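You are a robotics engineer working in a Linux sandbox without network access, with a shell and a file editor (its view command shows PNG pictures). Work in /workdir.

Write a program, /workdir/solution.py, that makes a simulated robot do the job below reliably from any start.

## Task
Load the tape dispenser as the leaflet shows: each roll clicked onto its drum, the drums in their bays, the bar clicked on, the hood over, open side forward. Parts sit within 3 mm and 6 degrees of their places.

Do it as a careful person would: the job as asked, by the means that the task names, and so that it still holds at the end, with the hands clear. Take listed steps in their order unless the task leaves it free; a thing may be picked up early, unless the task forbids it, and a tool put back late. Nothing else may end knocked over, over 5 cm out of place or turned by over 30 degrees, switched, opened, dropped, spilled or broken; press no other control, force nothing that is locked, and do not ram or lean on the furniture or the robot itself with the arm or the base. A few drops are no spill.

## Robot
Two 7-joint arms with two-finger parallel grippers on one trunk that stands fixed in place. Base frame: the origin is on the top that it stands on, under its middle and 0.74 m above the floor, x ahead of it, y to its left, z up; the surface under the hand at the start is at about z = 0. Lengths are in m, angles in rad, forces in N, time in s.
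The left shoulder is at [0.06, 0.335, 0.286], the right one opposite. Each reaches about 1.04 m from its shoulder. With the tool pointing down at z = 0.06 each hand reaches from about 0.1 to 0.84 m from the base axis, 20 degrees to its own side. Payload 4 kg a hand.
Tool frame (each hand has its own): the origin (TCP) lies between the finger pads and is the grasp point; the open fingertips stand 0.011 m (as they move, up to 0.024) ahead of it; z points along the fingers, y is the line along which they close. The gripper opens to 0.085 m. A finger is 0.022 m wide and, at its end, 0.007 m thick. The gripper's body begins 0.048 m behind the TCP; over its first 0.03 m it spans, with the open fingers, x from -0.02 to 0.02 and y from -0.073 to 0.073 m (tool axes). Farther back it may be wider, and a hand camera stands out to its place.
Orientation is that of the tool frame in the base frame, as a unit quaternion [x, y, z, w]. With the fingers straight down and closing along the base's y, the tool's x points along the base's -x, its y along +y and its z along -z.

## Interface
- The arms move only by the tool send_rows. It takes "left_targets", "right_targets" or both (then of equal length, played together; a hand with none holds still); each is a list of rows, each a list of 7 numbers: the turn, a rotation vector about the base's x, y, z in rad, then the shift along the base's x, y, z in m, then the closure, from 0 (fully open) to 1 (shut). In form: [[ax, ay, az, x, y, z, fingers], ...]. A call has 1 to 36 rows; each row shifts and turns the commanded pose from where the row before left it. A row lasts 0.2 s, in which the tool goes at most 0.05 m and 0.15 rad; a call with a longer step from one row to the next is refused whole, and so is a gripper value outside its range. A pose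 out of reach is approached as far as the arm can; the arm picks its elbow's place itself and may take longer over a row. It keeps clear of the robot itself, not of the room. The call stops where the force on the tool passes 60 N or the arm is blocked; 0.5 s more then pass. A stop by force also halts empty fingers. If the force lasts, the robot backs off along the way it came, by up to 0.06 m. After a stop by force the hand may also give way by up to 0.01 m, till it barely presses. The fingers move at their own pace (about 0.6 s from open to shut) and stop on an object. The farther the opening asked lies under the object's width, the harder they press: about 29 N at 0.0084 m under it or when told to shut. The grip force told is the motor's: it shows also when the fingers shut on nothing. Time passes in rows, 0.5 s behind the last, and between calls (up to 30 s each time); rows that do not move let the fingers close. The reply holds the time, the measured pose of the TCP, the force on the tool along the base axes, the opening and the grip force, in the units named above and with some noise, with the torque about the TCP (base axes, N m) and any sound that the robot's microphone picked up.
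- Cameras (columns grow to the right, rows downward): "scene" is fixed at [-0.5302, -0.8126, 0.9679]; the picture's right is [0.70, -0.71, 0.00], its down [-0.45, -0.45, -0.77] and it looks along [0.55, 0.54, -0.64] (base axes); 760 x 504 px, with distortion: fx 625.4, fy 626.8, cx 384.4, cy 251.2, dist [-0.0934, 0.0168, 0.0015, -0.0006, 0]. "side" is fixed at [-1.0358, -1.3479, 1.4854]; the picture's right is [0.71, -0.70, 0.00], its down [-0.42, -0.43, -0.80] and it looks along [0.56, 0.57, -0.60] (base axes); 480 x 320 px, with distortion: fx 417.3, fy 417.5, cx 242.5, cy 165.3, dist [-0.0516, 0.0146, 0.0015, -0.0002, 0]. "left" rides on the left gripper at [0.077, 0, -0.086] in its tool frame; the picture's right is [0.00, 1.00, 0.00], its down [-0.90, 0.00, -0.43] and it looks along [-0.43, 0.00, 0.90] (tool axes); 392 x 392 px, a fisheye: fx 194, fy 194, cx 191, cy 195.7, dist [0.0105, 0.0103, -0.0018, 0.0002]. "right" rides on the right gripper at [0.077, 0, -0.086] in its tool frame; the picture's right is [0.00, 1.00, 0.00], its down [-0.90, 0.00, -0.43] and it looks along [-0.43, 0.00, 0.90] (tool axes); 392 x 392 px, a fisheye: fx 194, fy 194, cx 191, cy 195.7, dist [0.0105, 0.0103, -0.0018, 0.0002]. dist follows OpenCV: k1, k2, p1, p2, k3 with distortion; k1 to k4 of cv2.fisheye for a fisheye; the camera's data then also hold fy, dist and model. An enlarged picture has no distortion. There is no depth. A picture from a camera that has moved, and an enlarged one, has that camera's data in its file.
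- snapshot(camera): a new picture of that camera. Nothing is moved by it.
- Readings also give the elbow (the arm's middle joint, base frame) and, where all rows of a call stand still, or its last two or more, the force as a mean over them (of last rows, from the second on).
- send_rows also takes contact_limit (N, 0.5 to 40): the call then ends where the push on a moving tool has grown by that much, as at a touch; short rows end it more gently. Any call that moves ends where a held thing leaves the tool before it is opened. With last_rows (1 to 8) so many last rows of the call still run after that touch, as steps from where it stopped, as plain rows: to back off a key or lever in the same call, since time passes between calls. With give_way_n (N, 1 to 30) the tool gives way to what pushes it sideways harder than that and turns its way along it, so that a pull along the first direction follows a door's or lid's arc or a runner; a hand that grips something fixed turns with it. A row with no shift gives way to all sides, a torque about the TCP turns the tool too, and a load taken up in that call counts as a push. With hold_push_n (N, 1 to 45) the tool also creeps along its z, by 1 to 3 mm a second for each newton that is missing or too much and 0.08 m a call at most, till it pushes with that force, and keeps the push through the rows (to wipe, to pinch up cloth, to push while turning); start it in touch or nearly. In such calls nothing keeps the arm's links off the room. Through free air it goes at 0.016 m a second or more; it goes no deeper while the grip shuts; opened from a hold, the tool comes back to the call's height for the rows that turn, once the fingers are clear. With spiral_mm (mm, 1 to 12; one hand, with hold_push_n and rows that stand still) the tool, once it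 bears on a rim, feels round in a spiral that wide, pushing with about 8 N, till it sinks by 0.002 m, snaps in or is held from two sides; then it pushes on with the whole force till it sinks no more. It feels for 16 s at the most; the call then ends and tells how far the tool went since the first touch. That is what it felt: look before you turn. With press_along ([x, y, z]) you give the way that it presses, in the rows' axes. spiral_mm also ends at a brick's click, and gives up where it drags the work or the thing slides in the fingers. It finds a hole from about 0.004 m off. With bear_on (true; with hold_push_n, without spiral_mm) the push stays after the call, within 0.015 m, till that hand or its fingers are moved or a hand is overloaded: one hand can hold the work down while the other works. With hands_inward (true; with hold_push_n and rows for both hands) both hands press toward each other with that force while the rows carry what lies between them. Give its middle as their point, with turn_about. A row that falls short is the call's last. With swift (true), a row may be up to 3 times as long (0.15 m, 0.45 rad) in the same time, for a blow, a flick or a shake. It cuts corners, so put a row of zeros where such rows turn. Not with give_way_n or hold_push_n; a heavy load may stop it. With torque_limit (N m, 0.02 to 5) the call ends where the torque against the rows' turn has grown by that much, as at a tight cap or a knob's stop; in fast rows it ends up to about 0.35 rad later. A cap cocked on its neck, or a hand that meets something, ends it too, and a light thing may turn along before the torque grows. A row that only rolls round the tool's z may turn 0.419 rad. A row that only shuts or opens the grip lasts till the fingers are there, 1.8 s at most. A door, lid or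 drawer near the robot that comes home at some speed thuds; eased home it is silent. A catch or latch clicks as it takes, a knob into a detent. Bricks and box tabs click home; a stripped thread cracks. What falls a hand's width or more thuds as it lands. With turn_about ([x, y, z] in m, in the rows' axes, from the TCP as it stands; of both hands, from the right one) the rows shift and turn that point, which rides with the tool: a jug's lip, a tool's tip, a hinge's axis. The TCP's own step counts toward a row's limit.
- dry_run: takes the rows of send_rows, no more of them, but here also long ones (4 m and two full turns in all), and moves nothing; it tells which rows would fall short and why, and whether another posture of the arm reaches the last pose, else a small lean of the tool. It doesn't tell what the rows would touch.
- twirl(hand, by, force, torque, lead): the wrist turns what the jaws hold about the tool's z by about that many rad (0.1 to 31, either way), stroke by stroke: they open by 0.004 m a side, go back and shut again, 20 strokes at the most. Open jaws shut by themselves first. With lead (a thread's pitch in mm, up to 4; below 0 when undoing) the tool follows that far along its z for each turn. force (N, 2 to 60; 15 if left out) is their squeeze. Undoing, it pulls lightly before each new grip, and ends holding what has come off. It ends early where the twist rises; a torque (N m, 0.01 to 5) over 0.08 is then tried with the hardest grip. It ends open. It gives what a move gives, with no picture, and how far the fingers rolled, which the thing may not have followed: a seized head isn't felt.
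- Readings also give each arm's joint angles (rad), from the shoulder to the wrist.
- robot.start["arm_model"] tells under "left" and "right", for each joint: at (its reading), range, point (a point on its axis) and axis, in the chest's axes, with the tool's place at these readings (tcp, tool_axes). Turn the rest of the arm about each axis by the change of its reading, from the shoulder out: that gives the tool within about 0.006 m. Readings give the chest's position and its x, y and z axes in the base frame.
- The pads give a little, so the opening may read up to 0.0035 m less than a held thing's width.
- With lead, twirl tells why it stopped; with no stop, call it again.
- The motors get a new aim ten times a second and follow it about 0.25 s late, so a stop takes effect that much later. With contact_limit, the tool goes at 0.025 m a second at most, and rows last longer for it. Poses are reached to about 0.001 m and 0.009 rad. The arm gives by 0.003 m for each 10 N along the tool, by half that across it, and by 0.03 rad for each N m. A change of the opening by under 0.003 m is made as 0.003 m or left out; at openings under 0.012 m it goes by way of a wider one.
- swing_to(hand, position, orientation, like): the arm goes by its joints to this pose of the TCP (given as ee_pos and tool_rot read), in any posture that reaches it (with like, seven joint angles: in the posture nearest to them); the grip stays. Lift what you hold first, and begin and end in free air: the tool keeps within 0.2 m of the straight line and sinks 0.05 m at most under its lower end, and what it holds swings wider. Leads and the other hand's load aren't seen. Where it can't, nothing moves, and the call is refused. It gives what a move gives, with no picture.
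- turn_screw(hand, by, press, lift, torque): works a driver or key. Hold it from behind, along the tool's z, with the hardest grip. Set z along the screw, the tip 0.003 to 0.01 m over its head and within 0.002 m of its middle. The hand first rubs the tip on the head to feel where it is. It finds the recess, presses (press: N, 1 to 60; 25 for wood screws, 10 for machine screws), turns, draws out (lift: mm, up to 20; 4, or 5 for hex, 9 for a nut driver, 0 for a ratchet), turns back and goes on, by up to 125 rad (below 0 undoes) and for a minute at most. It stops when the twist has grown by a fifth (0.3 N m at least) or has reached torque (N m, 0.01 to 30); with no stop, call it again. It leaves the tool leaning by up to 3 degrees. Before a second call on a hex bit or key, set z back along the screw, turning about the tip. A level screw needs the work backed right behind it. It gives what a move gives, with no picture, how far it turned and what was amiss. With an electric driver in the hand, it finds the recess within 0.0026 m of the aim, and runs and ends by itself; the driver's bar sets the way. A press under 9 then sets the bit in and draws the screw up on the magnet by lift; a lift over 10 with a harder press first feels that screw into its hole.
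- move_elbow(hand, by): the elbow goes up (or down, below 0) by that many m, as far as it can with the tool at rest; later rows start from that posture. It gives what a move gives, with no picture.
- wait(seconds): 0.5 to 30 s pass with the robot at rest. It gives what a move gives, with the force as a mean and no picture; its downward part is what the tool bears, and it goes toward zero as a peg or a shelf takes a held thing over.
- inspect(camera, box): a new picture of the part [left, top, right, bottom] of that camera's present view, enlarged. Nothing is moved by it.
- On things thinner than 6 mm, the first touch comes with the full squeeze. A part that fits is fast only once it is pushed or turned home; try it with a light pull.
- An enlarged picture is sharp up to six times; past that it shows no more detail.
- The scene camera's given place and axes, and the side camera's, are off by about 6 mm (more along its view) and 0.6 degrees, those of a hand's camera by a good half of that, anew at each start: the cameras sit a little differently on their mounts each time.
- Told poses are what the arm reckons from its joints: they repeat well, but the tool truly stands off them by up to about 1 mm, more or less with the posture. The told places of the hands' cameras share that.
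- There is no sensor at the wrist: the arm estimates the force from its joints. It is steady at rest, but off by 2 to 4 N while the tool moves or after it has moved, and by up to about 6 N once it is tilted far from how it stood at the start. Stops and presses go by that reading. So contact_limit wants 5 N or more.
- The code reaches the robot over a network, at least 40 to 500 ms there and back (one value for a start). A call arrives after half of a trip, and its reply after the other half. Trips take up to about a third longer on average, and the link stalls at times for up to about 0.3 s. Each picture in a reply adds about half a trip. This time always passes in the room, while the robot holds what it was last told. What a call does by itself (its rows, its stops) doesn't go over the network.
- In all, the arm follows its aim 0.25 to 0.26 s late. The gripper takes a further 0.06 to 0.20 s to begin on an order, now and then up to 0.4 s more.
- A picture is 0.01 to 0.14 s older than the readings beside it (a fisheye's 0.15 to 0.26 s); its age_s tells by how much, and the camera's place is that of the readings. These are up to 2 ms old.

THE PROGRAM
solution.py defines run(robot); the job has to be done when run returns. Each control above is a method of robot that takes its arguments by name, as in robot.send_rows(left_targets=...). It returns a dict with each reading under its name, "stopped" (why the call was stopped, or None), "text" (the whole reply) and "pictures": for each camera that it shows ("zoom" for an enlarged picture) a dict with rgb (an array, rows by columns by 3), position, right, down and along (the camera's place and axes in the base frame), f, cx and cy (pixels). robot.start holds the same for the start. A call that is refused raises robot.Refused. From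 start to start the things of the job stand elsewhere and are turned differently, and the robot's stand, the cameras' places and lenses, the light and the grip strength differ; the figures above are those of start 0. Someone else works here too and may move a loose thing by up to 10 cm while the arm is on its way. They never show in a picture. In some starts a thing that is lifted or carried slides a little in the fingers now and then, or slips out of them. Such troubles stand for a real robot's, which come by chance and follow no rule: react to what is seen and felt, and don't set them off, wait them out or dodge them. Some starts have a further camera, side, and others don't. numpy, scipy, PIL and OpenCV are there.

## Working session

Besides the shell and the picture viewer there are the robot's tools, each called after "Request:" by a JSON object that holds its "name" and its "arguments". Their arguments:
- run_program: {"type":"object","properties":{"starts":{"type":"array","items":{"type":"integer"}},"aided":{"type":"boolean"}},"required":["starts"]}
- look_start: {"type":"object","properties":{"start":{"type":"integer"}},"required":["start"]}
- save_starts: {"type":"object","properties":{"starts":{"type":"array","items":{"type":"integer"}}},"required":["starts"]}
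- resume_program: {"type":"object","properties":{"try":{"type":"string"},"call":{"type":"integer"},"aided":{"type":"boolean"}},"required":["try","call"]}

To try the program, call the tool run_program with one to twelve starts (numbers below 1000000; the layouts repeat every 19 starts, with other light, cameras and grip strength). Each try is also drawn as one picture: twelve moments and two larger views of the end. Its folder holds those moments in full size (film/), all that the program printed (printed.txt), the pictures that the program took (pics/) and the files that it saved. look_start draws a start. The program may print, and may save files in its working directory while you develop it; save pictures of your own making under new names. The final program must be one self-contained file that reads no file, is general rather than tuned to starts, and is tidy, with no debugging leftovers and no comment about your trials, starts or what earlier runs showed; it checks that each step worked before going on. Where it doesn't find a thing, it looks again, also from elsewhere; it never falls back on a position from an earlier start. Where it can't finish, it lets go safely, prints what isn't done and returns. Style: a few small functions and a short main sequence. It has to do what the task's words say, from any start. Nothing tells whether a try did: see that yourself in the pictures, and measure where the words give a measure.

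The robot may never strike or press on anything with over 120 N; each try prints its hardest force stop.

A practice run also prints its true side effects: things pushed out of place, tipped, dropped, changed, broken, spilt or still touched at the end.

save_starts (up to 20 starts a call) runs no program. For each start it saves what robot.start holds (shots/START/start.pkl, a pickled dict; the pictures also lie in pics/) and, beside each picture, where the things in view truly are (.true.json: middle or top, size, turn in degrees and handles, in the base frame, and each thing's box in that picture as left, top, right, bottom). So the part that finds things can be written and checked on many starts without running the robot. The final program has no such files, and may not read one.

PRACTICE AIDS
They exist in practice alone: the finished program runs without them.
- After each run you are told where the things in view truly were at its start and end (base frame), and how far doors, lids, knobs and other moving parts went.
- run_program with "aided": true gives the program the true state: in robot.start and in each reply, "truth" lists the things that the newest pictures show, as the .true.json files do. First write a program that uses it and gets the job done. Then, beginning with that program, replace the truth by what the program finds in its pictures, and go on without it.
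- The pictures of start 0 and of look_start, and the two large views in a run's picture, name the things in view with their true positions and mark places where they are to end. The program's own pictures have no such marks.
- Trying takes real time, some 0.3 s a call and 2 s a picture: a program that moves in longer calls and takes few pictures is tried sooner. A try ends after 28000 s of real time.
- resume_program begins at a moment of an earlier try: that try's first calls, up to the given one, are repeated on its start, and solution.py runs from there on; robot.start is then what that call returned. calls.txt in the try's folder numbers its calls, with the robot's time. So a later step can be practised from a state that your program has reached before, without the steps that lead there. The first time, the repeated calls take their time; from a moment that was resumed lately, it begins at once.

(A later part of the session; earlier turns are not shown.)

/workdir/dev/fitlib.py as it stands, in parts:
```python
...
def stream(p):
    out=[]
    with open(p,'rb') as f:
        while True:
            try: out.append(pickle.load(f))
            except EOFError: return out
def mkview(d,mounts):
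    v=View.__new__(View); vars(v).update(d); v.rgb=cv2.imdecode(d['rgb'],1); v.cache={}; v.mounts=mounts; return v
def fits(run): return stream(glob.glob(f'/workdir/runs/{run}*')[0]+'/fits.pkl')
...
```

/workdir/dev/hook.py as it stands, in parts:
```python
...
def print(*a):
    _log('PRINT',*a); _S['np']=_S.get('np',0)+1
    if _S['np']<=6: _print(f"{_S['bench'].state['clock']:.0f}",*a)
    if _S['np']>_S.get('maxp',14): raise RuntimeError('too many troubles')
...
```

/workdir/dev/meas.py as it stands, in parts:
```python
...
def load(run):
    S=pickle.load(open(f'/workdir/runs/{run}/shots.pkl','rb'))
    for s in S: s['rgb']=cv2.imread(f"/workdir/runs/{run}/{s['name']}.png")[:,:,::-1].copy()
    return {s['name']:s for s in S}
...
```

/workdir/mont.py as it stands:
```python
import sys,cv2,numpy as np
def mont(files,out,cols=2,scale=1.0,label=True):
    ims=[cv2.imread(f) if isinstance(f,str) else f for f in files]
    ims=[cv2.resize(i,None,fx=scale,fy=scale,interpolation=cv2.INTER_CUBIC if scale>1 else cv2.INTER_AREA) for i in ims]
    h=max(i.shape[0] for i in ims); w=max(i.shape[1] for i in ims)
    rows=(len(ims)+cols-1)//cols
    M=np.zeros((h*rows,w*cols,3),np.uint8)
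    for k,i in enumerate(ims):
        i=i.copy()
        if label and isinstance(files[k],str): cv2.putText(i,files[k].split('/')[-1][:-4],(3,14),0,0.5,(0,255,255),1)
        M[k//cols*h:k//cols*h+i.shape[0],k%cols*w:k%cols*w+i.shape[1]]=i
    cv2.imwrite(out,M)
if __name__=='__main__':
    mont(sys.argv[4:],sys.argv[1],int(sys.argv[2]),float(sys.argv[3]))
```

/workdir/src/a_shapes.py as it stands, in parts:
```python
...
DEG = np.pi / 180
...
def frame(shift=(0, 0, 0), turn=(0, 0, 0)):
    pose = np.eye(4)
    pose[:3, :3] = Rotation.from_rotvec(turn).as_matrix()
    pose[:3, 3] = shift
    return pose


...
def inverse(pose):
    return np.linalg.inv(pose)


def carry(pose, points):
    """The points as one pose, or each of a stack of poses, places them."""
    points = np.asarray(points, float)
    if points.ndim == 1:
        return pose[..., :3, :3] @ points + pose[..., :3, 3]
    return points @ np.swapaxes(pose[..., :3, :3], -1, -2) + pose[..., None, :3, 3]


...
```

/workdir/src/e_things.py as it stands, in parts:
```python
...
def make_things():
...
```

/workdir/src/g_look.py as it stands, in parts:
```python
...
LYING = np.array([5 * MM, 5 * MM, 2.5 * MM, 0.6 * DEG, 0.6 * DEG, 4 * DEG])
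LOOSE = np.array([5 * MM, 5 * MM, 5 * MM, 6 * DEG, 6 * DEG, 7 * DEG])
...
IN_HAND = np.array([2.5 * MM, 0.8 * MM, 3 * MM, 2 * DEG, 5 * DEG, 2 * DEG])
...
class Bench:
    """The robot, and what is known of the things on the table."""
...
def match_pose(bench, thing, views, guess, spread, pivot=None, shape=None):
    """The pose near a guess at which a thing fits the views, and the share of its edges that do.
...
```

```bash
cd /workdir; grep -E '   ! ' runs/023_start9/log.txt | grep -v 'changed by as much' | cut -c1-260 | head -20; echo; grep -B8 -A3 'passed\|60 N\|too large\|over' runs/023_start9/log.txt | grep -v fit | cut -c1-200 | head -30; echo ---; awk '$1>1130' runs/023_start8/log.txt | cut -c1-170 | head -60
```

```text
  268.5    ! send_rows  snap 
  269.4    ! send_rows stopped in row 3 (left hand): the held thing left the tool; the commanded pose is now the   
  405.4    ! send_rows stopped in row 4 (left hand): the held thing left the tool; the commanded pose is now the   
  429.4    ! send_rows stopped in row 4 (left hand): the held thing left the tool; the commanded pose is now the   
  524.3    ! send_rows  snap 
  525.1    ! send_rows stopped in row 3 (left hand): the held thing left the tool; the commanded pose is now the   
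  615.7    ! send_rows stopped in row 7 (left hand): the held thing left the tool; the commanded pose is now the   
  816.4    ! send_rows  snap 
  964.6    ! send_rows stopped in row 5 (left hand): the force on the tool passed its limit at 60 N (the readings snap stops so far: 1, the hardest at 60 N
  966.0    ! send_rows   stops so far: 1, the hardest at 60 N
  969.4    ! send_rows   stops so far: 1, the hardest at 60 N
  972.2    ! swing_to   stops so far: 1, the hardest at 60 N
  973.0    ! send_rows   stops so far: 1, the hardest at 60 N
  975.5    ! send_rows   stops so far: 1, the hardest at 60 N
  976.7    ! send_rows   stops so far: 1, the hardest at 60 N
  978.1    ! send_rows   stops so far: 1, the hardest at 60 N
  979.3    ! send_rows   stops so far: 1, the hardest at 60 N
  980.6    ! send_rows   stops so far: 1, the hardest at 60 N
  982.8    ! send_rows   stops so far: 1, the hardest at 60 N
  988.1    ! swing_to   stops so far: 1, the hardest at 60 N

  270.6  -> press click True
  270.6   offsets loaded yellow drum 381.9 -47.2 89.7
  270.6 pick loaded yellow drum
  272.5 travel left [-0.51  0.23  0.    2.04 -0.01  0.88 -1.07] [0.36 0.49 0.19] 0deg
  279.4   hold off [-0.11  0.15  0.35] [-0.5   0.52  0.01  2.2  -0.03  0.42 -1.04]
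  280.6   width left 27.5/0.1 -> 9.9/43.0
  284.2 hand_over left
  284.2 travel left [ 1.05  0.16  0.    1.93  0.08  0.89 -0.39] [0.27 0.   0.24] 10deg
  298.1 locate_load 9.9 42.6
--
  526.3  -> press click True
  526.3   offsets loaded red drum 372.7 -41.1 89.7
  526.3 pick loaded red drum
  528.7 travel left [-0.5   0.2   0.    2.02 -0.01  0.92 -1.69] [0.36 0.49 0.2 ] 1deg
  535.7   hold off [-0.35  0.57 -0.36] [-0.47  0.48  0.03  2.21 -0.04  0.45 -1.68]
  536.9   width left 28.6/0.0 -> 9.9/43.1
  540.7 hand_over left
  540.7 travel left [ 0.27  0.3  -0.    1.63 -0.85  1.01 -1.62] [ 0.5  -0.    0.36] 45deg
  550.4 locate_load 9.9 42.3
--
  819.0  -> press click True
  819.0   offsets loaded blue drum 373.7 -34.8 89.5
  819.0 pick loaded blue drum
  821.1 travel left [-0.5   0.18  0.    2.   -0.01  0.96 -0.79] [0.35 0.49 0.21] 1deg
  828.0   hold off [-0.25  0.4   0.46] [-0.48  0.45  0.02  2.19 -0.04  0.5  -0.77]
  829.2   width left 28.6/0.1 -> 9.9/42.8
  833.0 hand_over left
  833.0 travel left [ 0.95  0.59 -0.    1.27 -0.08  1.12  0.48] [ 0.38 -0.16  0.24] 10deg
  844.5 locate_load 9.9 42.6
--
---
 1130.6   fit#204 red drum r1 share 0.77 d [0.89 0.37 1.37] 0.2deg err [1.23 0.89 3.17] tilt 18.6/18 yaw -144.2/-101.0 0.1s
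 1133.0   hold off [ 0.53  0.16 -0.04] [ 0.61  0.89 -0.03  1.29 -0.16  0.94 -0.23]
 1134.2   width right 28.0/0.1 -> 10.0/34.5
 1138.1 put red drum right
 1138.1 travel right [ 0.92  0.42 -0.    1.81  0.25  0.72 -0.83] [0.39 0.02 0.18] 15deg
 1142.3 locate_load 10.0 35.4
 1142.3   fit#205 red drum r1 share 0.80 d [ 0.47 -0.34 -1.48] 0.7deg err [-0.47 -0.56  1.75] tilt 0.7/1 yaw -149.4/-104.0 0.1s
 1142.3   fit#206 board r1 share 0.56 d [ 7.39 -0.21 -0.22] 1.5deg err [-0.62 13.09  0.68] tilt 0.0/0 yaw 88.8/-91.0 0.1s
 1142.3   fit#207 board r1 share 0.89 d [  7.35 -12.28  -0.24] 1.6deg err [-0.66  1.02  0.66] tilt 0.0/0 yaw 88.7/-91.0 0.1s
 1145.6    ! send_rows stopped in row 1 (right hand): the held thing left the tool; the commanded pose is now the thud 
 1145.6 sink off [ 0.04  0.36 90.22] [0.24 0.09 0.26]
 1153.4 PRINT the red drum slipped out; trying again
 1155.6 find red drum
 1155.6 study red drum [0.4  0.01 0.05]
 1155.6   fit#208 red drum r1 share 0.71 d [ 1.29 -0.66 -8.14] 3.6deg err [ 0.65  0.08 10.53] tilt 1.0/0 yaw -154.8/-110.0 0.1s
 1155.6  -> study True
 1155.6   offsets red drum 1.6 9.9 1.0
 1155.6 pick red drum
 1158.0   width right 0.0/26.3 -> 28.0/0.1
 1158.0 travel right [ 0.77  0.51  0.    1.51 -0.02  1.13 -1.11] [0.41 0.01 0.21] 1deg
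 1160.9   fit#209 red drum r1 share 0.73 d [ 0.   -0.42 -4.03] 0.2deg err [ 0.66 -0.34  6.5 ] tilt 0.8/0 yaw -154.8/-110.0 0.1s
 1163.1   fit#210 red drum r1 share 0.72 d [-0.04  0.74 -4.19] 0.3deg err [0.62 0.4  2.31] tilt 0.7/0 yaw -154.9/-110.0 0.1s
 1165.9   hold off [-0.64 -0.15  0.01] [ 0.78  0.7   0.01  1.69 -0.03  0.76 -1.09]
 1166.8   width right 28.0/0.1 -> 10.0/34.5
 1170.6 put red drum right
 1170.6 travel right [ 0.78  0.54  0.    1.56 -0.    1.04 -1.06] [0.4  0.01 0.18] 0deg
 1173.0 locate_load 10.0 34.5
 1173.0   fit#211 red drum r1 share 0.47 d [-0.76  0.75 -0.9 ] 0.4deg err [-0.02 -0.39  1.82] tilt 0.2/1 yaw -151.1/-106.0 0.1s
 1173.0   fit#212 red drum r1 share 0.48 d [-2.54  0.96 -4.43] 1.3deg err [-1.79 -0.19 -1.72] tilt 1.3/1 yaw -150.7/-106.0 0.0s
 1173.0   fit#213 board r1 share 0.86 d [-0.22  0.31  0.09] 0.3deg err [-0.87  0.33  0.74] tilt 0.3/0 yaw 88.7/-91.0 0.1s
 1175.8 sink off [-0.54  0.61 90.98] [-0.12  0.22  0.18]
 1183.6  -> sink True off [-0.44  0.61 -2.32] [-0.22 -0.47 -0.38] F [-1.0, -0.8, -0.2]
 1183.6 locate_load 10.0 34.4
 1183.6   fit#214 red drum r1 share 0.46 d [-0.1  -0.02  0.09] 0.6deg err [ 0.02 -0.29  1.5 ] tilt 0.8/1 yaw -151.6/-107.0 0.1s
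 1183.6   fit#215 red drum r1 share 0.47 d [-0.52  0.08 -0.52] 0.5deg err [-0.4  -0.19  0.89] tilt 0.6/1 yaw -151.6/-107.0 0.0s
 1183.6   fit#216 board r1 share 0.57 d [ 0.56  0.01 -0.04] 0.1deg err [-0.31  0.34  0.7 ] tilt 0.4/0 yaw 88.7/-91.0 0.0s
 1183.6   fit#217 board r1 share 0.58 d [ 0.66  0.03 -0.01] 0.1deg err [-0.21  0.36  0.73] tilt 0.4/0 yaw 88.7/-91.0 0.0s
 1184.8 sink off [-0.17 -0.   16.12] [-0.08 -0.19  0.22]
 1187.1    ! send_rows stopped in row 7 (right hand): the force on the tool changed by as much as was asked; the   
 1187.1  -> sink True off [-0.17 -0.1   1.02] [ 0.29 -0.01  0.22] F [0.8, -0.7, 1.0]
 1188.1   width right 10.0/35.0 -> 23.6/0.1
 1191.0   fit#218 red drum r1 share 0.79 d [-0.47 -0.43  0.38] 0.3deg err [-0.63 -0.14  1.08] tilt 0.5/0 yaw -151.1/-106.0 0.1s
 1191.0   offsets red drum 0.6 0.4 0.2
 1191.0 find 24 mm roll
 1191.0 travel left [-1.56  0.98 -0.    0.48 -0.39  1.06 -0.12] [0.17 1.17 0.33] 42deg
 1195.8 travel left [-1.16  0.97  0.01  0.68  0.47  0.91  1.57] [0.29 1.14 0.27] 42deg
 1202.8 travel left [-0.89  0.67  0.01  1.25  0.73  0.83  2.34] [0.37 0.97 0.28] 42deg
 1206.5 travel left [-2.    0.59 -0.01  1.77 -0.87  1.05  2.03] [0.07 0.82 0.18] 42deg
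 1214.9 travel left [0.04 0.42 0.   1.9  0.8  1.15 2.6 ] [0.42 0.52 0.23] 42deg
 1223.2 travel left [-2.    0.13 -0.    2.15 -0.5   1.44  0.23] [0.13 0.53 0.27] 42deg
 1232.2 travel right [ 0.56  0.84 -0.    1.05 -0.69  1.53  0.35] [0.42 0.13 0.24] 42deg
 1238.3   cands [(0.236, 0.5, -0.45), (0.221, 0.16, -0.7), (0.199, 0.61, -0.42), (0.176, 0.5, -0.14)] 4.0s
 1238.3 study 24 mm roll [ 0.52 -0.45  0.05]
 1238.3 travel right [-0.19  0.3  -0.    1.77 -0.    1.07 -0.43] [ 0.45 -0.41  0.23] 0deg
 1246.2   fit#219 24 mm roll r1 share 0.28 d [ 2.71 -4.72 -2.12] 9.8deg err [ 114.46 -469.16   13.08] tilt 93.2/0 yaw 87.5/69.0 0.0s
 1246.2   fit#220 24 mm roll* r1 share 0.70 d [ 5.56 -4.03 -1.98] 12.7deg err [ 117.31 -468.47   13.22] tilt 90.8/0 yaw 90.9/69.0 0.0s
 1246.2   fit#221 24 mm roll* r1 share 0.57 d [17.87 -0.3  -1.75] 12.8deg err [ 129.61 -464.74   13.45] tilt 88.2/0 yaw 90.9/69.0 0.0s
 1246.2 travel right [-0.85  0.54 -0.    1.65 -0.72  1.3  -0.83] [ 0.48 -0.5   0.23] 42deg
 1249.8   fit#222 24 mm roll r2 share 0.48 d [-5.36 -5.58 -7.83] 22.9deg err [ 106.39 -470.02    7.37] tilt 70.7/0 yaw 90.5/69.0 0.1s
 1249.8   fit#223 24 mm roll* r2 share 0.41 d [  6.55  -8.05 -18.59] 12.8deg err [ 118.3  -472.49   -3.39] tilt 88.2/0 yaw 90.9/69.0 0.1s
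```

```bash
cd /workdir; awk '$1>780' runs/023_start11/log.txt | cut -c1-170 | head -70; echo; grep -h 'hood' runs/023_start{7,9,10,12}/log.txt | grep fit# | awk '$1>600' | cut -c1-150
```

```text
  786.3   fit#134 hood l1 share 0.57 d [ 1.96  0.22 -0.24] 1.8deg err [ 3.7   0.12 -2.52] tilt 2.0/0 yaw -13.0/-13.0 0.1s
  786.3   fit#135 hood l1 share 0.58 d [ 1.98  0.28 -0.24] 1.9deg err [ 3.71  0.18 -2.52] tilt 2.0/0 yaw -13.0/-13.0 0.1s
  786.3   fit#136 hood l1 share 0.58 d [ 1.98  0.31 -0.25] 1.9deg err [ 3.72  0.21 -2.53] tilt 2.0/0 yaw -13.0/-13.0 0.1s
  788.8   fit#137 hood l1 share 0.50 d [ 1.89 -0.52 -0.04] 2.5deg err [ 5.58 -0.4  -2.57] tilt 4.4/0 yaw -13.0/-13.0 0.1s
  788.8   fit#138 hood l1 share 0.45 d [ 1.86 -0.55 -0.13] 2.4deg err [ 5.55 -0.43 -2.65] tilt 4.4/0 yaw -13.0/-13.0 0.1s
  788.8   fit#139 hood l1 share 0.49 d [ 1.89 -0.57 -0.13] 2.5deg err [ 5.59 -0.45 -2.66] tilt 4.4/0 yaw -13.0/-13.0 0.1s
  791.9   hold off [ 0.23 -0.96  0.08] [ 0.78  0.61 -0.01  1.57  0.06  0.89 -0.6 ]
  792.9   width left 36.5/0.1 -> 19.7/36.5
  796.5 put hood left
  796.5 travel left [ 0.12 -0.09  0.    2.06  0.    1.18  1.41] [0.31 0.3  0.28] 0deg
  807.0 locate_load 19.7 37.0
  807.0   fit#140 hood l1 share 0.36 d [-1.36 -3.9  -3.21] 4.7deg err [-1.78 -7.89 -6.09] tilt 4.5/4 yaw -86.8/-88.0 0.1s
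  807.0   fit#141 hood l1 share 0.38 d [-1.46 -3.95 -3.79] 4.7deg err [-1.88 -7.95 -6.67] tilt 4.5/4 yaw -86.8/-88.0 0.1s
  807.0 PRINT the hood can't be made out in the hand; trying again
  808.4 put hood left
  808.4 travel left [ 0.12 -0.09  0.    2.06  0.    1.18  1.41] [0.31 0.3  0.28] 0deg
  811.4 locate_load 19.7 36.8
  811.4   fit#142 hood l1 share 0.33 d [-1.16 -2.53 -0.97] 5.1deg err [-1.51 -6.74 -3.34] tilt 5.3/4 yaw -87.8/-88.0 0.1s
  811.4   fit#143 hood l1 share 0.30 d [ 0.42 -4.96  1.64] 4.9deg err [ 0.07 -9.17 -0.73] tilt 5.0/4 yaw -88.2/-88.0 0.1s
  811.4 PRINT the hood can't be made out in the hand; trying again
  812.8 put hood left
  812.8 travel left [ 0.12 -0.09  0.    2.06  0.    1.18  1.41] [0.31 0.3  0.28] 0deg
  815.8 locate_load 19.7 36.9
  815.8   fit#144 hood l1 share 0.37 d [-1.93 -4.11 -4.15] 4.7deg err [-1.95 -7.9  -6.73] tilt 4.5/4 yaw -86.9/-88.0 0.1s
  815.8   fit#145 hood l1 share 0.37 d [-2.01 -4.19 -4.51] 4.9deg err [-2.04 -7.98 -7.09] tilt 4.7/4 yaw -86.8/-88.0 0.1s
  815.8 PRINT the hood can't be made out in the hand; trying again
  817.2 set_down left
  817.2 travel left [0.92 0.49 0.   1.33 0.   1.33 1.55] [ 0.36 -0.07  0.27] 0deg
  843.5 locate_load 19.7 36.8
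  843.5   fit#146 hood l1 share 0.37 d [-2.37 -2.42 -2.32] 4.7deg err [-5.   -3.9  -4.48] tilt 4.4/4 yaw -140.4/-142.0 0.1s
  843.5   fit#147 hood l1 share 0.38 d [-3.06 -1.84 -4.65] 4.7deg err [-5.69 -3.32 -6.81] tilt 4.6/4 yaw -140.4/-142.0 0.1s
  845.1 sink off [-0.15  0.33 63.97] [-0.39 -0.   -0.07]
  851.0    ! send_rows stopped in row 26 (left hand): the force on the tool changed by as much as was asked; the   
  851.0  -> sink True off [0.05 0.43 3.37] [ 0.3  -0.25 -0.07] F [-1.6, 2.5, -0.8]
  852.0   width left 19.7/37.2 -> 31.9/0.0
  855.0   fit#148 hood l1 share 0.65 d [-0.85 -1.95 -1.03] 2.4deg err [-1.07 -1.27 -3.49] tilt 1.9/0 yaw -142.0/-142.0 0.1s
  855.0   fit#149 hood l1 share 0.65 d [-0.81 -2.01 -1.05] 2.5deg err [-1.02 -1.33 -3.52] tilt 2.0/0 yaw -142.0/-142.0 0.1s
  855.0   offsets hood 369.1 -15.9 54.1
  855.0 pick hood
  857.6 travel left [ 0.9   0.48  0.    1.35 -0.04  1.31  1.59] [ 0.36 -0.07  0.27] 2deg
  859.5   fit#150 hood l1 share 0.63 d [-0.16 -0.86  0.69] 0.9deg err [-1.23 -2.13 -2.8 ] tilt 2.8/0 yaw -142.1/-142.0 0.1s
  859.5   fit#151 hood l1 share 0.63 d [-0.15 -0.88  0.76] 0.9deg err [-1.21 -2.15 -2.73] tilt 2.8/0 yaw -142.1/-142.0 0.1s
  859.5   fit#152 hood l1 share 0.63 d [-0.15 -0.88  0.76] 0.9deg err [-1.21 -2.15 -2.73] tilt 2.8/0 yaw -142.1/-142.0 0.1s
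  861.8   fit#153 hood l1 share 0.49 d [-2.71 -1.62 -0.  ] 2.9deg err [-3.94 -3.75 -2.8 ] tilt 5.4/0 yaw -140.8/-142.0 0.1s
  861.8   fit#154 hood l1 share 0.46 d [-2.91 -1.44 -0.62] 3.4deg err [-4.14 -3.57 -3.42] tilt 5.8/0 yaw -140.6/-142.0 0.1s
  861.8   fit#155 hood l1 share 0.47 d [-2.91 -1.45 -0.58] 3.4deg err [-4.14 -3.58 -3.38] tilt 5.8/0 yaw -140.6/-142.0 0.1s
  864.7   hold off [-0.75  1.27  0.66] [ 0.83  0.62 -0.04  1.57 -0.09  0.97  1.66]
  865.7   width left 36.0/0.1 -> 20.0/37.3
  869.3 put hood left
  869.3 travel left [ 0.11 -0.1   0.    2.06 -0.01  1.18  1.43] [0.31 0.3  0.27] 0deg
  875.9 locate_load 20.0 36.8
  875.9   fit#156 hood l1 share 0.38 d [-2.28 -2.75 -0.89] 4.0deg err [-0.59 -8.02 -4.37] tilt 4.1/5 yaw -88.3/-89.0 0.1s
  875.9   fit#157 hood l1 share 0.38 d [-2.38 -2.73 -1.34] 4.0deg err [-0.69 -8.   -4.82] tilt 4.0/5 yaw -88.3/-89.0 0.1s
  875.9 PRINT the hood can't be made out in the hand; trying again
  877.3 put hood left
  877.3 travel left [ 0.11 -0.1   0.    2.06 -0.01  1.18  1.43] [0.31 0.3  0.27] 0deg
  880.1 locate_load 20.0 36.4
  880.1   fit#158 hood l1 share 0.35 d [-1.91 -2.71 -1.03] 3.6deg err [-1.01 -7.98 -5.01] tilt 3.6/5 yaw -88.3/-89.0 0.1s
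  880.1   fit#159 hood l1 share 0.34 d [-1.99 -2.79 -1.43] 4.1deg err [-1.09 -8.05 -5.41] tilt 4.1/5 yaw -88.1/-89.0 0.1s
  880.1 PRINT the hood can't be made out in the hand; trying again
  881.5 put hood left
  881.5 travel left [ 0.11 -0.1   0.    2.06 -0.01  1.18  1.43] [0.31 0.3  0.27] 0deg
  884.3 locate_load 20.0 36.7
  884.3   fit#160 hood l1 share 0.38 d [-2.57 -2.91 -1.73] 3.9deg err [-0.77 -7.78 -5.01] tilt 4.0/5 yaw -88.3/-89.0 0.1s
  884.3   fit#161 hood l1 share 0.37 d [-2.58 -2.91 -2.13] 4.1deg err [-0.78 -7.78 -5.41] tilt 4.1/5 yaw -88.2/-89.0 0.1s
  884.3 PRINT the hood can't be made out in the hand; trying again
  885.7 set_down left
  885.7 travel left [ 0.92  0.48  0.    1.35 -0.01  1.32  0.78] [ 0.36 -0.07  0.27] 1deg
  909.0 locate_load 20.0 37.0
  909.0   fit#162 hood l1 share 0.40 d [ 1.37 -1.25 -4.14] 4.4deg err [ 2.42 -6.95 -7.02] tilt 3.7/6 yaw -98.1/-98.0 0.1s

  749.1   fit#140 hood r1 share 0.63 d [ 1.97 -1.43 -1.84] 2.9deg err [ 0.32 -1.35 -3.17] tilt 3.0/0 yaw 116.8/117.0 0.1s
  749.1   fit#141 hood r1 share 0.63 d [ 2.05 -1.4  -1.98] 3.0deg err [ 0.39 -1.33 -3.32] tilt 3.0/0 yaw 116.8/117.0 0.1s
  749.1   fit#142 hood r1 share 0.62 d [ 2.06 -1.39 -1.99] 3.0deg err [ 0.4  -1.32 -3.33] tilt 3.0/0 yaw 116.8/117.0 0.1s
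  751.6   fit#143 hood r1 share 0.61 d [-1.63  2.19  0.99] 2.5deg err [-1.31  0.83 -2.18] tilt 0.5/0 yaw 116.8/117.0 0.1s
  751.6   fit#144 hood r1 share 0.61 d [-1.65  2.23  0.95] 2.6deg err [-1.33  0.87 -2.22] tilt 0.4/0 yaw 116.8/117.0 0.1s
  751.6   fit#145 hood r1 share 0.46 d [-0.22 -1.98 -0.9 ] 3.6deg err [ 0.1  -3.34 -4.07] tilt 6.4/0 yaw 116.8/117.0 0.1s
  769.4   fit#146 hood r1 share 0.55 d [-0.25 -0.6  -0.08] 1.7deg err [-1.3  -1.1  -1.66] tilt 1.2/1 yaw 176.5/176.0 0.1s
  769.4   fit#147 hood r1 share 0.55 d [-0.24 -0.61 -0.11] 1.8deg err [-1.29 -1.11 -1.7 ] tilt 1.2/1 yaw 176.5/176.0 0.1s
  776.7   fit#150 hood r1 share 0.71 d [ 0.02  1.37 -0.55] 1.6deg err [-1.04  1.31 -2.6 ] tilt 2.0/2 yaw 176.0/175.0 0.1s
  776.7   fit#151 hood r1 share 0.71 d [ 0.02  1.37 -0.56] 1.6deg err [-1.04  1.31 -2.6 ] tilt 2.0/2 yaw 176.0/175.0 0.1s
  785.6   fit#154 hood r1 share 0.63 d [0.35 0.2  0.86] 0.6deg err [-1.75  1.56 -1.49] tilt 1.0/1 yaw 176.2/176.0 0.1s
  785.6   fit#155 hood r1 share 0.54 d [ 5.73 -1.78 -7.84] 6.6deg err [  3.63  -0.42 -10.19] tilt 7.1/1 yaw 176.6/176.0 0.1s
  793.7   fit#158 hood r1 share 0.62 d [ 2.7  -1.01  0.42] 3.4deg err [ 0.81  0.36 -0.64] tilt 3.6/0 yaw 176.0/176.0 0.1s
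  793.7   fit#159 hood r1 share 0.62 d [ 2.71 -1.1   0.4 ] 3.4deg err [ 0.82  0.28 -0.66] tilt 3.6/0 yaw 176.0/176.0 0.1s
  793.7   fit#160 hood r1 share 0.61 d [ 2.71 -1.09  0.4 ] 3.4deg err [ 0.82  0.28 -0.66] tilt 3.6/0 yaw 176.0/176.0 0.1s
  793.7   fit#161 hood r1 share 0.62 d [ 2.71 -1.1   0.37] 3.4deg err [ 0.82  0.27 -0.69] tilt 3.6/0 yaw 176.0/176.0 0.1s
  973.0   fit#154 hood l1 share 0.61 d [ 1.18  0.89 -1.03] 0.7deg err [ 0.77  2.31 -3.09] tilt 0.2/0 yaw -90.5/-91.0 0.1s
  973.0   fit#155 hood l1 share 0.60 d [ 1.24 -0.91  1.14] 1.8deg err [ 0.82  0.52 -0.92] tilt 1.5/0 yaw -90.2/-91.0 0.1s
  973.0   fit#156 hood l1 share 0.65 d [ 0.91 -0.63 -1.86] 1.8deg err [ 0.49  0.79 -3.92] tilt 1.4/0 yaw -90.6/-91.0 0.1s
  975.5   fit#157 hood l1 share 0.66 d [ 0.34 -1.19  0.72] 2.2deg err [ 1.11  1.12 -2.37] tilt 2.0/0 yaw -90.2/-91.0 0.1s
  975.5   fit#158 hood l1 share 0.66 d [ 0.35 -1.18  0.74] 2.2deg err [ 1.12  1.13 -2.36] tilt 2.1/0 yaw -90.2/-91.0 0.1s
  975.5   fit#159 hood l1 share 0.66 d [ 0.35 -1.18  0.73] 2.2deg err [ 1.12  1.13 -2.36] tilt 2.1/0 yaw -90.2/-91.0 0.1s
  994.2   fit#160 hood l1 share 0.72 d [-2.21  1.66 -5.4 ] 3.7deg err [-0.46 -0.21 -2.03] tilt 1.9/2 yaw 175.6/175.0 0.1s
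 1000.0   fit#163 hood l1 share 0.74 d [-0.07  0.24 -0.13] 0.7deg err [-0.42 -0.01 -1.48] tilt 0.6/0 yaw 178.8/179.0 0.1s
 1008.7   fit#166 hood l1 share 0.50 d [ 4.25 -1.05 -0.92] 5.6deg err [ 3.38 -0.55 -2.49] tilt 6.0/1 yaw 178.9/179.0 0.1s
 1008.7   fit#167 hood l1 share 0.50 d [ 4.55 -0.56 -3.62] 5.6deg err [ 3.68 -0.05 -5.19] tilt 6.0/1 yaw 178.9/179.0 0.1s
 1016.8   fit#170 hood l1 share 0.72 d [ 1.98 -0.52 -0.33] 0.5deg err [ 0.   -0.47 -1.8 ] tilt 0.6/0 yaw 178.7/179.0 0.1s
  739.8   fit#125 hood l1 share 0.68 d [ 0.49 -0.57  0.17] 0.5deg err [-0.66 -0.5  -0.86] tilt 0.0/0 yaw 147.2/147.0 0.1s
  739.8   fit#126 hood l1 share 0.67 d [ 0.34 -0.78  0.26] 0.7deg err [-0.81 -0.71 -0.78] tilt 0.3/0 yaw 147.1/147.0 0.1s
  739.8   fit#127 hood l1 share 0.67 d [ 0.34 -0.78  0.26] 0.7deg err [-0.81 -0.71 -0.78] tilt 0.3/0 yaw 147.1/147.0 0.1s
  742.1   fit#128 hood l1 share 0.66 d [ 0.18 -0.13  0.07] 0.2deg err [-0.48 -0.63 -0.79] tilt 0.2/0 yaw 147.2/147.0 0.1s
  742.1   fit#129 hood l1 share 0.66 d [ 0.18 -0.14  0.08] 0.2deg err [-0.49 -0.64 -0.78] tilt 0.2/0 yaw 147.2/147.0 0.1s
  742.1   fit#130 hood l1 share 0.66 d [ 0.18 -0.14  0.08] 0.2deg err [-0.48 -0.64 -0.78] tilt 0.2/0 yaw 147.2/147.0 0.1s
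  763.7   fit#131 hood l1 share 0.57 d [-0.44 -0.89 -0.52] 0.6deg err [-0.48 -0.44 -0.81] tilt 0.4/0 yaw -51.6/-52.0 0.1s
  763.7   fit#132 hood l1 share 0.57 d [-0.45 -0.9  -0.55] 0.6deg err [-0.5  -0.45 -0.84] tilt 0.4/0 yaw -51.7/-52.0 0.1s
  771.2   fit#135 hood l1 share 0.65 d [ 0.42 -0.08  0.39] 0.3deg err [-0.33 -0.26 -0.33] tilt 0.5/0 yaw -52.1/-52.0 0.1s
  771.2   fit#136 hood l1 share 0.65 d [ 0.42 -0.08  0.39] 0.3deg err [-0.33 -0.26 -0.33] tilt 0.5/0 yaw -52.1/-52.0 0.1s
  780.3   fit#139 hood l1 share 0.57 d [-0.75 -0.08  0.56] 0.7deg err [-0.61 -0.29 -0.37] tilt 0.4/0 yaw -52.4/-53.0 0.1s
  780.3   fit#140 hood l1 share 0.58 d [-0.73 -0.07  0.51] 0.6deg err [-0.58 -0.28 -0.42] tilt 0.4/0 yaw -52.4/-53.0 0.1s
  789.4   fit#143 hood l1 share 0.73 d [ 1.68 -0.08 -2.13] 0.5deg err [ 0.81 -0.45 -1.93] tilt 0.4/0 yaw -52.2/-53.0 0.1s
  984.8   fit#139 hood r1 share 0.67 d [-0.18  0.61 -0.93] 0.2deg err [-0.81 -0.02 -2.81] tilt 0.5/0 yaw -85.9/-86.0 0.1s
  984.8   fit#140 hood r1 share 0.67 d [-0.2   0.6  -0.97] 0.2deg err [-0.82 -0.02 -2.84] tilt 0.5/0 yaw -85.9/-86.0 0.1s
  984.8   fit#141 hood r1 share 0.67 d [-0.2   0.6  -0.97] 0.2deg err [-0.82 -0.02 -2.84] tilt 0.5/0 yaw -85.9/-86.0 0.1s
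  987.9   fit#142 hood r1 share 0.60 d [ 0.52  0.07 -0.2 ] 0.5deg err [-0.28  0.05 -3.01] tilt 0.9/0 yaw -85.5/-86.0 0.1s
  987.9   fit#143 hood r1 share 0.49 d [ 0.12  5.67 -0.16] 5.7deg err [-0.68  5.65 -2.97] tilt 5.3/0 yaw -87.3/-86.0 0.1s
  987.9   fit#144 hood r1 share 0.61 d [ 0.52  0.06 -0.22] 0.5deg err [-0.29  0.04 -3.03] tilt 0.9/0 yaw -85.5/-86.0 0.1s
 1009.7   fit#145 hood r1 share 0.81 d [-0.41 -1.41  0.48] 1.0deg err [ 0.11 -0.93 -2.14] tilt 1.4/1 yaw 173.4/173.0 0.1s
 1018.4   fit#148 hood r1 share 0.79 d [0.13 0.43 0.91] 0.4deg err [ 0.34 -0.65 -2.05] tilt 0.6/1 yaw 172.9/173.0 0.1s
 1027.9   fit#151 hood r1 share 0.47 d [ 4.72 -2.2  -4.3 ] 7.0deg err [ 4.63 -2.81 -5.54] tilt 6.9/0 yaw 172.9/173.0 0.1s
 1027.9   fit#152 hood r1 share 0.44 d [ 5.13 -3.57 -8.99] 7.3deg err [  5.04  -4.18 -10.24] tilt 7.2/0 yaw 172.9/173.0 0.1s
 1038.7   fit#155 hood r1 share 0.70 d [ 0.82 -0.67 -0.39] 0.3deg err [-0.17 -0.25 -1.65] tilt 0.1/0 yaw 173.2/173.0 0.1s
 1038.7   fit#156 hood r1 share 0.70 d [ 0.83 -0.68 -0.41] 0.4deg err [-0.16 -0.27 -1.67] tilt 0.2/0 yaw 173.2/173.0 0.1s
 1038.7   fit#157 hood r1 share 0.70 d [ 0.82 -0.69 -0.38] 0.4deg err [-0.17 -0.27 -1.65] tilt 0.2/0 yaw 173.2/173.0 0.1s
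 1038.7   fit#158 hood r1 share 0.70 d [ 0.82 -0.69 -0.38] 0.3deg err [-0.17 -0.28 -1.64] tilt 0.2/0 yaw 173.2/173.0 0.1s
```

```bash
cd /workdir; python3 mont.py view/a.png 3 1 runs/023_start11/f{134,137,140,146}.jpg runs/023_start12/f{148,151}.jpg
```

```text
(no output)
```

View /workdir/view/a.png

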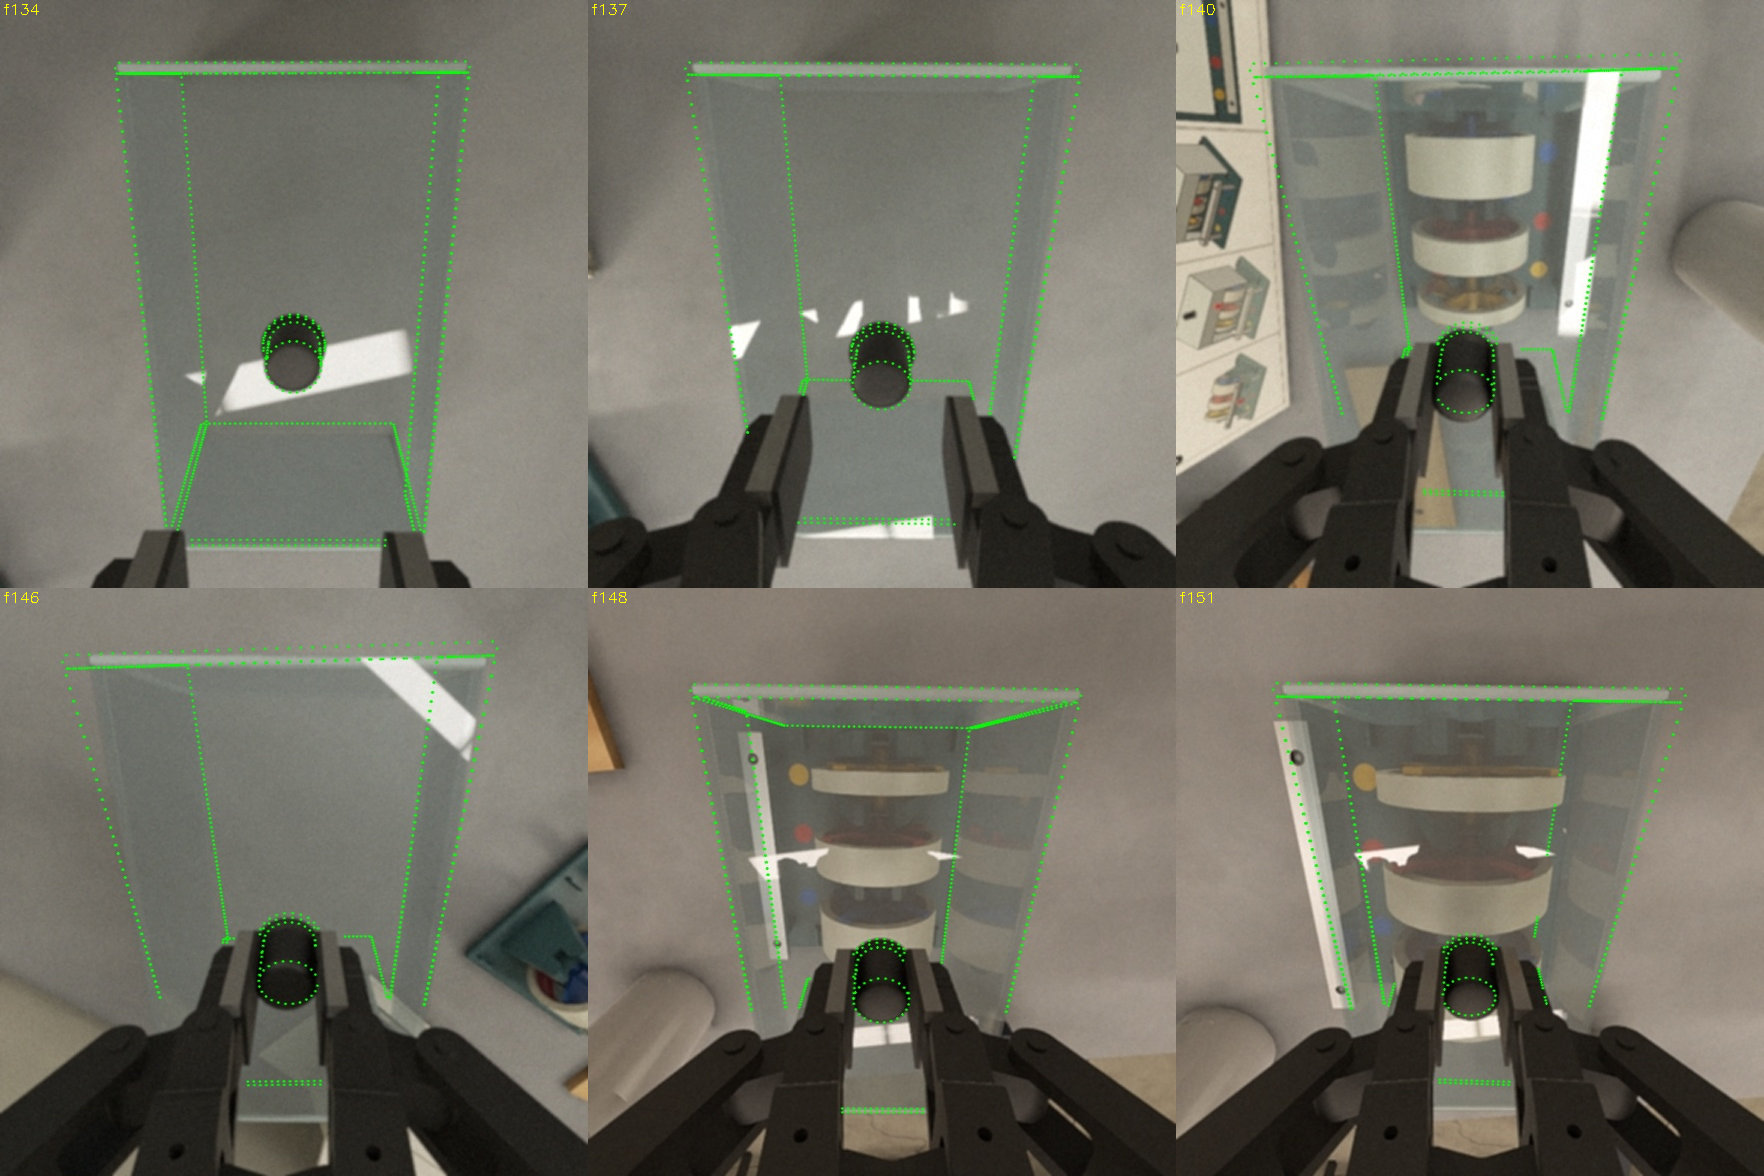

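```bash
cd /workdir; cat dev/fitlib.py dev/hoodtest.py dev/errs.py dev/res.py; cat dev/body.py
```

```text
import pickle,glob,sys,numpy as np,cv2
exec(''.join(open(f).read() for f in sorted(glob.glob('/workdir/src/*.py'))))
np.set_printoptions(suppress=True,linewidth=200,precision=2)
def stream(p):
    out=[]
    with open(p,'rb') as f:
        while True:
            try: out.append(pickle.load(f))
            except EOFError: return out
def mkview(d,mounts):
    v=View.__new__(View); vars(v).update(d); v.rgb=cv2.imdecode(d['rgb'],1); v.cache={}; v.mounts=mounts; return v
def fits(run): return stream(glob.glob(f'/workdir/runs/{run}*')[0]+'/fits.pkl')
def stretch(rgb,s=1.5):
    im=cv2.resize(rgb[:,:,::-1],None,fx=s,fy=s,interpolation=cv2.INTER_CUBIC).astype(np.float32)
    g=cv2.GaussianBlur(im,(0,0),40); return (128+2.5*(im-g)).clip(0,255).astype(np.uint8)
exec(open('/workdir/dev/fitlib.py').read())
data=pickle.load(open('/workdir/dev/hoodviews.pkl','rb'))
class Bn: unhidden=Bench.unhidden
b=Bn(); b.things=make_things(); h=b.things['hood']; R=[]
for x in data:
    for n,p in x['things'].items(): b.things[n].pose=p
    v=mkview(x['view'],x['mounts']); g=x['pose']@frame(RANDOM.normal(size=3)*(.003,.003,0),Z*RANDOM.normal()*.03)
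    p,s=match_pose(b,h,[v],g,LYING); p2,s2=match_pose(b,h,[v],g@h.twin,LYING)
    e=(carry(p,h.middle)-x['truth']['centre'])*1000; eye=carry(inverse(p),v.pose[:3,3])
    R.append((s,s-s2,*e)); 
    if s<.5 or s-s2<.05: print(x['run'],x['n'],x['held'],f'{s:.2f} {s-s2:.2f}',e,eye)
R=np.array(R); print(np.percentile(R,[0,10,50,90,100],axis=0))
exec(open('/workdir/dev/fitlib.py').read())
from collections import defaultdict
S=defaultdict(list); th=make_things()
for d in sorted(glob.glob(f'/workdir/runs/{sys.argv[1]}*')):
    for f in stream(d+'/fits.pkl'):
        t=f['truth']
        if not t or f['rival'] or f['share']<.5 or len(f['views'])>1: continue
        c=carry(f['pose'],th[f['name']].middle); e=(c-t['centre'])*1000
        if np.abs(e).max()>6: continue
        v=f['views'][0]; cam=v['told']@f['mounts'][v['camera']]; ray=unit(c-cam[:3,3])
        key=f['name']+(' held' if f['pivot'] is not None else '')
        S[key].append((e[2],e@ray,np.linalg.norm(e-ray*(e@ray)),f['share']))
for k in sorted(S): R=np.array(S[k]); print(f'{k:26}',len(R),R.mean(0),R.std(0))
"""res.py RUN CLOCK BODYFILE: builds solution.py that goes on from the first call of RUN ending at or after CLOCK"""
import sys,pickle,base64,glob,os,numpy as np
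run,clock,body=sys.argv[1],float(sys.argv[2]),sys.argv[3]
d=glob.glob(f'/workdir/runs/{run}*')[0]
def stream(p):
    out=[]
    with open(p,'rb') as f:
        while True:
            try: out.append(pickle.load(f))
            except EOFError: return out
calls=[l.split() for l in open(d+'/calls.txt')]
n,t=next((int(c[0]),float(c[1])) for c in calls if float(c[1])>=clock-0.051)
if os.path.exists(d+'/state.pkl'):
    S=stream(d+'/state.pkl'); start=S[0]; st=next((s for s in S[1:] if s['clock']>=t-0.12),S[-1])
    later=[s for s in S[1:] if s['clock']<t-0.12]
    if later: st['hands']=[(a[0],*b[1:]) for a,b in zip(later[-1]['hands'],st['hands'])]
else:
    start=pickle.load(open('/workdir/shots/0/start.pkl','rb')); start['pictures']={c:{**p,'rgb':p['rgb'].shape} for c,p in start['pictures'].items()}
    F=stream(d+'/fits.pkl')[57]
    st=dict(things={k:(p,p is not None) for k,p in F['things'].items()},mounts=F['mounts'],floor=0.125,hands=[(0.03,None,None,0),(0.0303,None,None,0)])
src=''.join(open(f).read() for f in sorted(glob.glob('/workdir/src/*.py')))+open('/workdir/dev/hook.py').read()
src+=f"""
import base64
_start,_st=_pk.loads(base64.b64decode({base64.b64encode(pickle.dumps((start,st)))!r}))
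{open(body).read()}
def _run(robot):
    now=dict(robot.start)
    for p in _start['pictures'].values(): p['rgb']=np.zeros(p['rgb'],np.uint8)
    robot.start=_start; b=Bench(robot); b.state.update(now); b.floor=_st['floor']; b.mounts.update(_st['mounts']); _S['bench']=b
    for n,(p,s) in _st['things'].items(): b.things[n].pose,b.things[n].sure=p,s
    for h,(a,l,g,w) in zip(b.hands,_st['hands']): h.asked,h.load,h.grip,h.width=a,l and b.things[l],g,w
    body(b)
"""
open('/workdir/solution.py','w').write(src); print(os.path.basename(d),'call',n,'at',t)cat: dev/body.py: No such file or directory
```

```bash
cd /workdir; cat > dev/hoodset.py <<'E'
exec(open('/workdir/dev/fitlib.py').read())
out=[];seen=set()
for d in sorted(glob.glob('/workdir/runs/02[2-9]_*')):
    for f in stream(d+'/fits.pkl'):
        t=f['truth']
        if f['name']!='hood' or not t: continue
        for v in f['views'][-1:]:
            key=(d,v['told'].tobytes())
            if key in seen: continue
            c=np.array(t['centre']); cam=v['told'][:3,3]
            if np.linalg.norm(carry(f['pose'],[0,0,.0675])-c)>.015: continue
            seen.add(key); out.append(dict(run=d[-11:],n=f['n'],view=v,mounts=f['mounts'],things=f['things'],truth=t,pivot=f['pivot'],guess=f['guess'],pose=f['pose']))
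pickle.dump(out,open('/workdir/dev/hoodset.pkl','wb')); print(len(out),sum(x['pivot'] is not None for x in out))
E
python3 dev/hoodset.py
cat > dev/hoodtest2.py <<'E'
exec(open('/workdir/dev/fitlib.py').read())
data=pickle.load(open('/workdir/dev/hoodset.pkl','rb'))
class Bn: unhidden=Bench.unhidden
b=Bn(); b.things=make_things(); h=b.things['hood']
def test(label,shape=None):
    if shape: h.shape=shape
    R={0:[],1:[]}; rng=np.random.default_rng(1)
    for x in data:
        t=x['truth']
        if t['tilt']>1: continue
        for n,p in x['things'].items(): b.things[n].pose=p
        v=mkview(x['view'],x['mounts']); true=frame(np.array(t['centre'])-.068*Z,Z*t['yaw']*DEG); held=x['pivot'] is not None
        if held:
            pv=x['pivot']; g=pv@frame(rng.normal(size=3)*(.001,0,.001),rng.normal(size=3)*(0,.02,.01))@inverse(pv)@true
            p,s=match_pose(b,h,[v],g,IN_HAND,pv); s2=0
        else:
            g=true@frame(rng.normal(size=3)*(.002,.002,.001),Z*rng.normal()*.02)
            p,s=match_pose(b,h,[v],g,LOOSE); s2=match_pose(b,h,[v],g@h.twin,LYING)[1]
        e=(carry(p,[0,0,.068])-t['centre'])*1000
        R[held].append((s,s-s2,np.hypot(*e[:2]),e[2],np.degrees(np.arccos(p[2,2]))))
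    for k in R:
        r=np.array(R[k]); print(label,'held' if k else 'table',len(r),'share/lead/xy/z/tilt',*[np.percentile(r[:,i],[0,10,50,90,100]) for i in range(5)])
if __name__=='__main__': test('now')
E
python3 dev/hoodtest2.py
```

```text
Traceback (most recent call last):
  File "/workdir/dev/hoodset.py", line 4, in <module>
    for f in stream(d+'/fits.pkl'):
             ~~~~~~^^^^^^^^^^^^^^^
  File "<string>", line 6, in stream
FileNotFoundError: [Errno 2] No such file or directory: '/workdir/runs/022_start6/fits.pkl'
Traceback (most recent call last):
  File "/workdir/dev/hoodtest2.py", line 2, in <module>
    data=pickle.load(open('/workdir/dev/hoodset.pkl','rb'))
                     ~~~~^^^^^^^^^^^^^^^^^^^^^^^^^^^^^^^^^
FileNotFoundError: [Errno 2] No such file or directory: '/workdir/dev/hoodset.pkl'
```

```bash
cd /workdir; sed -i 's|^def stream(p):|def stream(p):\n    if not __import__("os").path.exists(p): return []|' dev/fitlib.py; python3 dev/hoodset.py; time python3 dev/hoodtest2.py
```

```text
97 45
now table 52 share/lead/xy/z/tilt [0.45 0.49 0.64 0.7  0.79] [-0.05 -0.02  0.08  0.14  0.22] [0.06 0.49 1.35 3.02 5.54] [-3.73 -3.06 -1.71 -0.25  0.29] [0.14 0.24 0.74 3.49 5.99]
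now held 34 share/lead/xy/z/tilt [0.36 0.38 0.69 0.76 0.81] [0.36 0.38 0.69 0.76 0.81] [0.42 0.72 1.56 7.09 7.23] [-6.95 -4.6  -0.01  0.63  1.7 ] [0.35 0.58 1.09 7.24 7.59]
real	0m14.528s
user	0m27.046s
sys	0m0.778s
```

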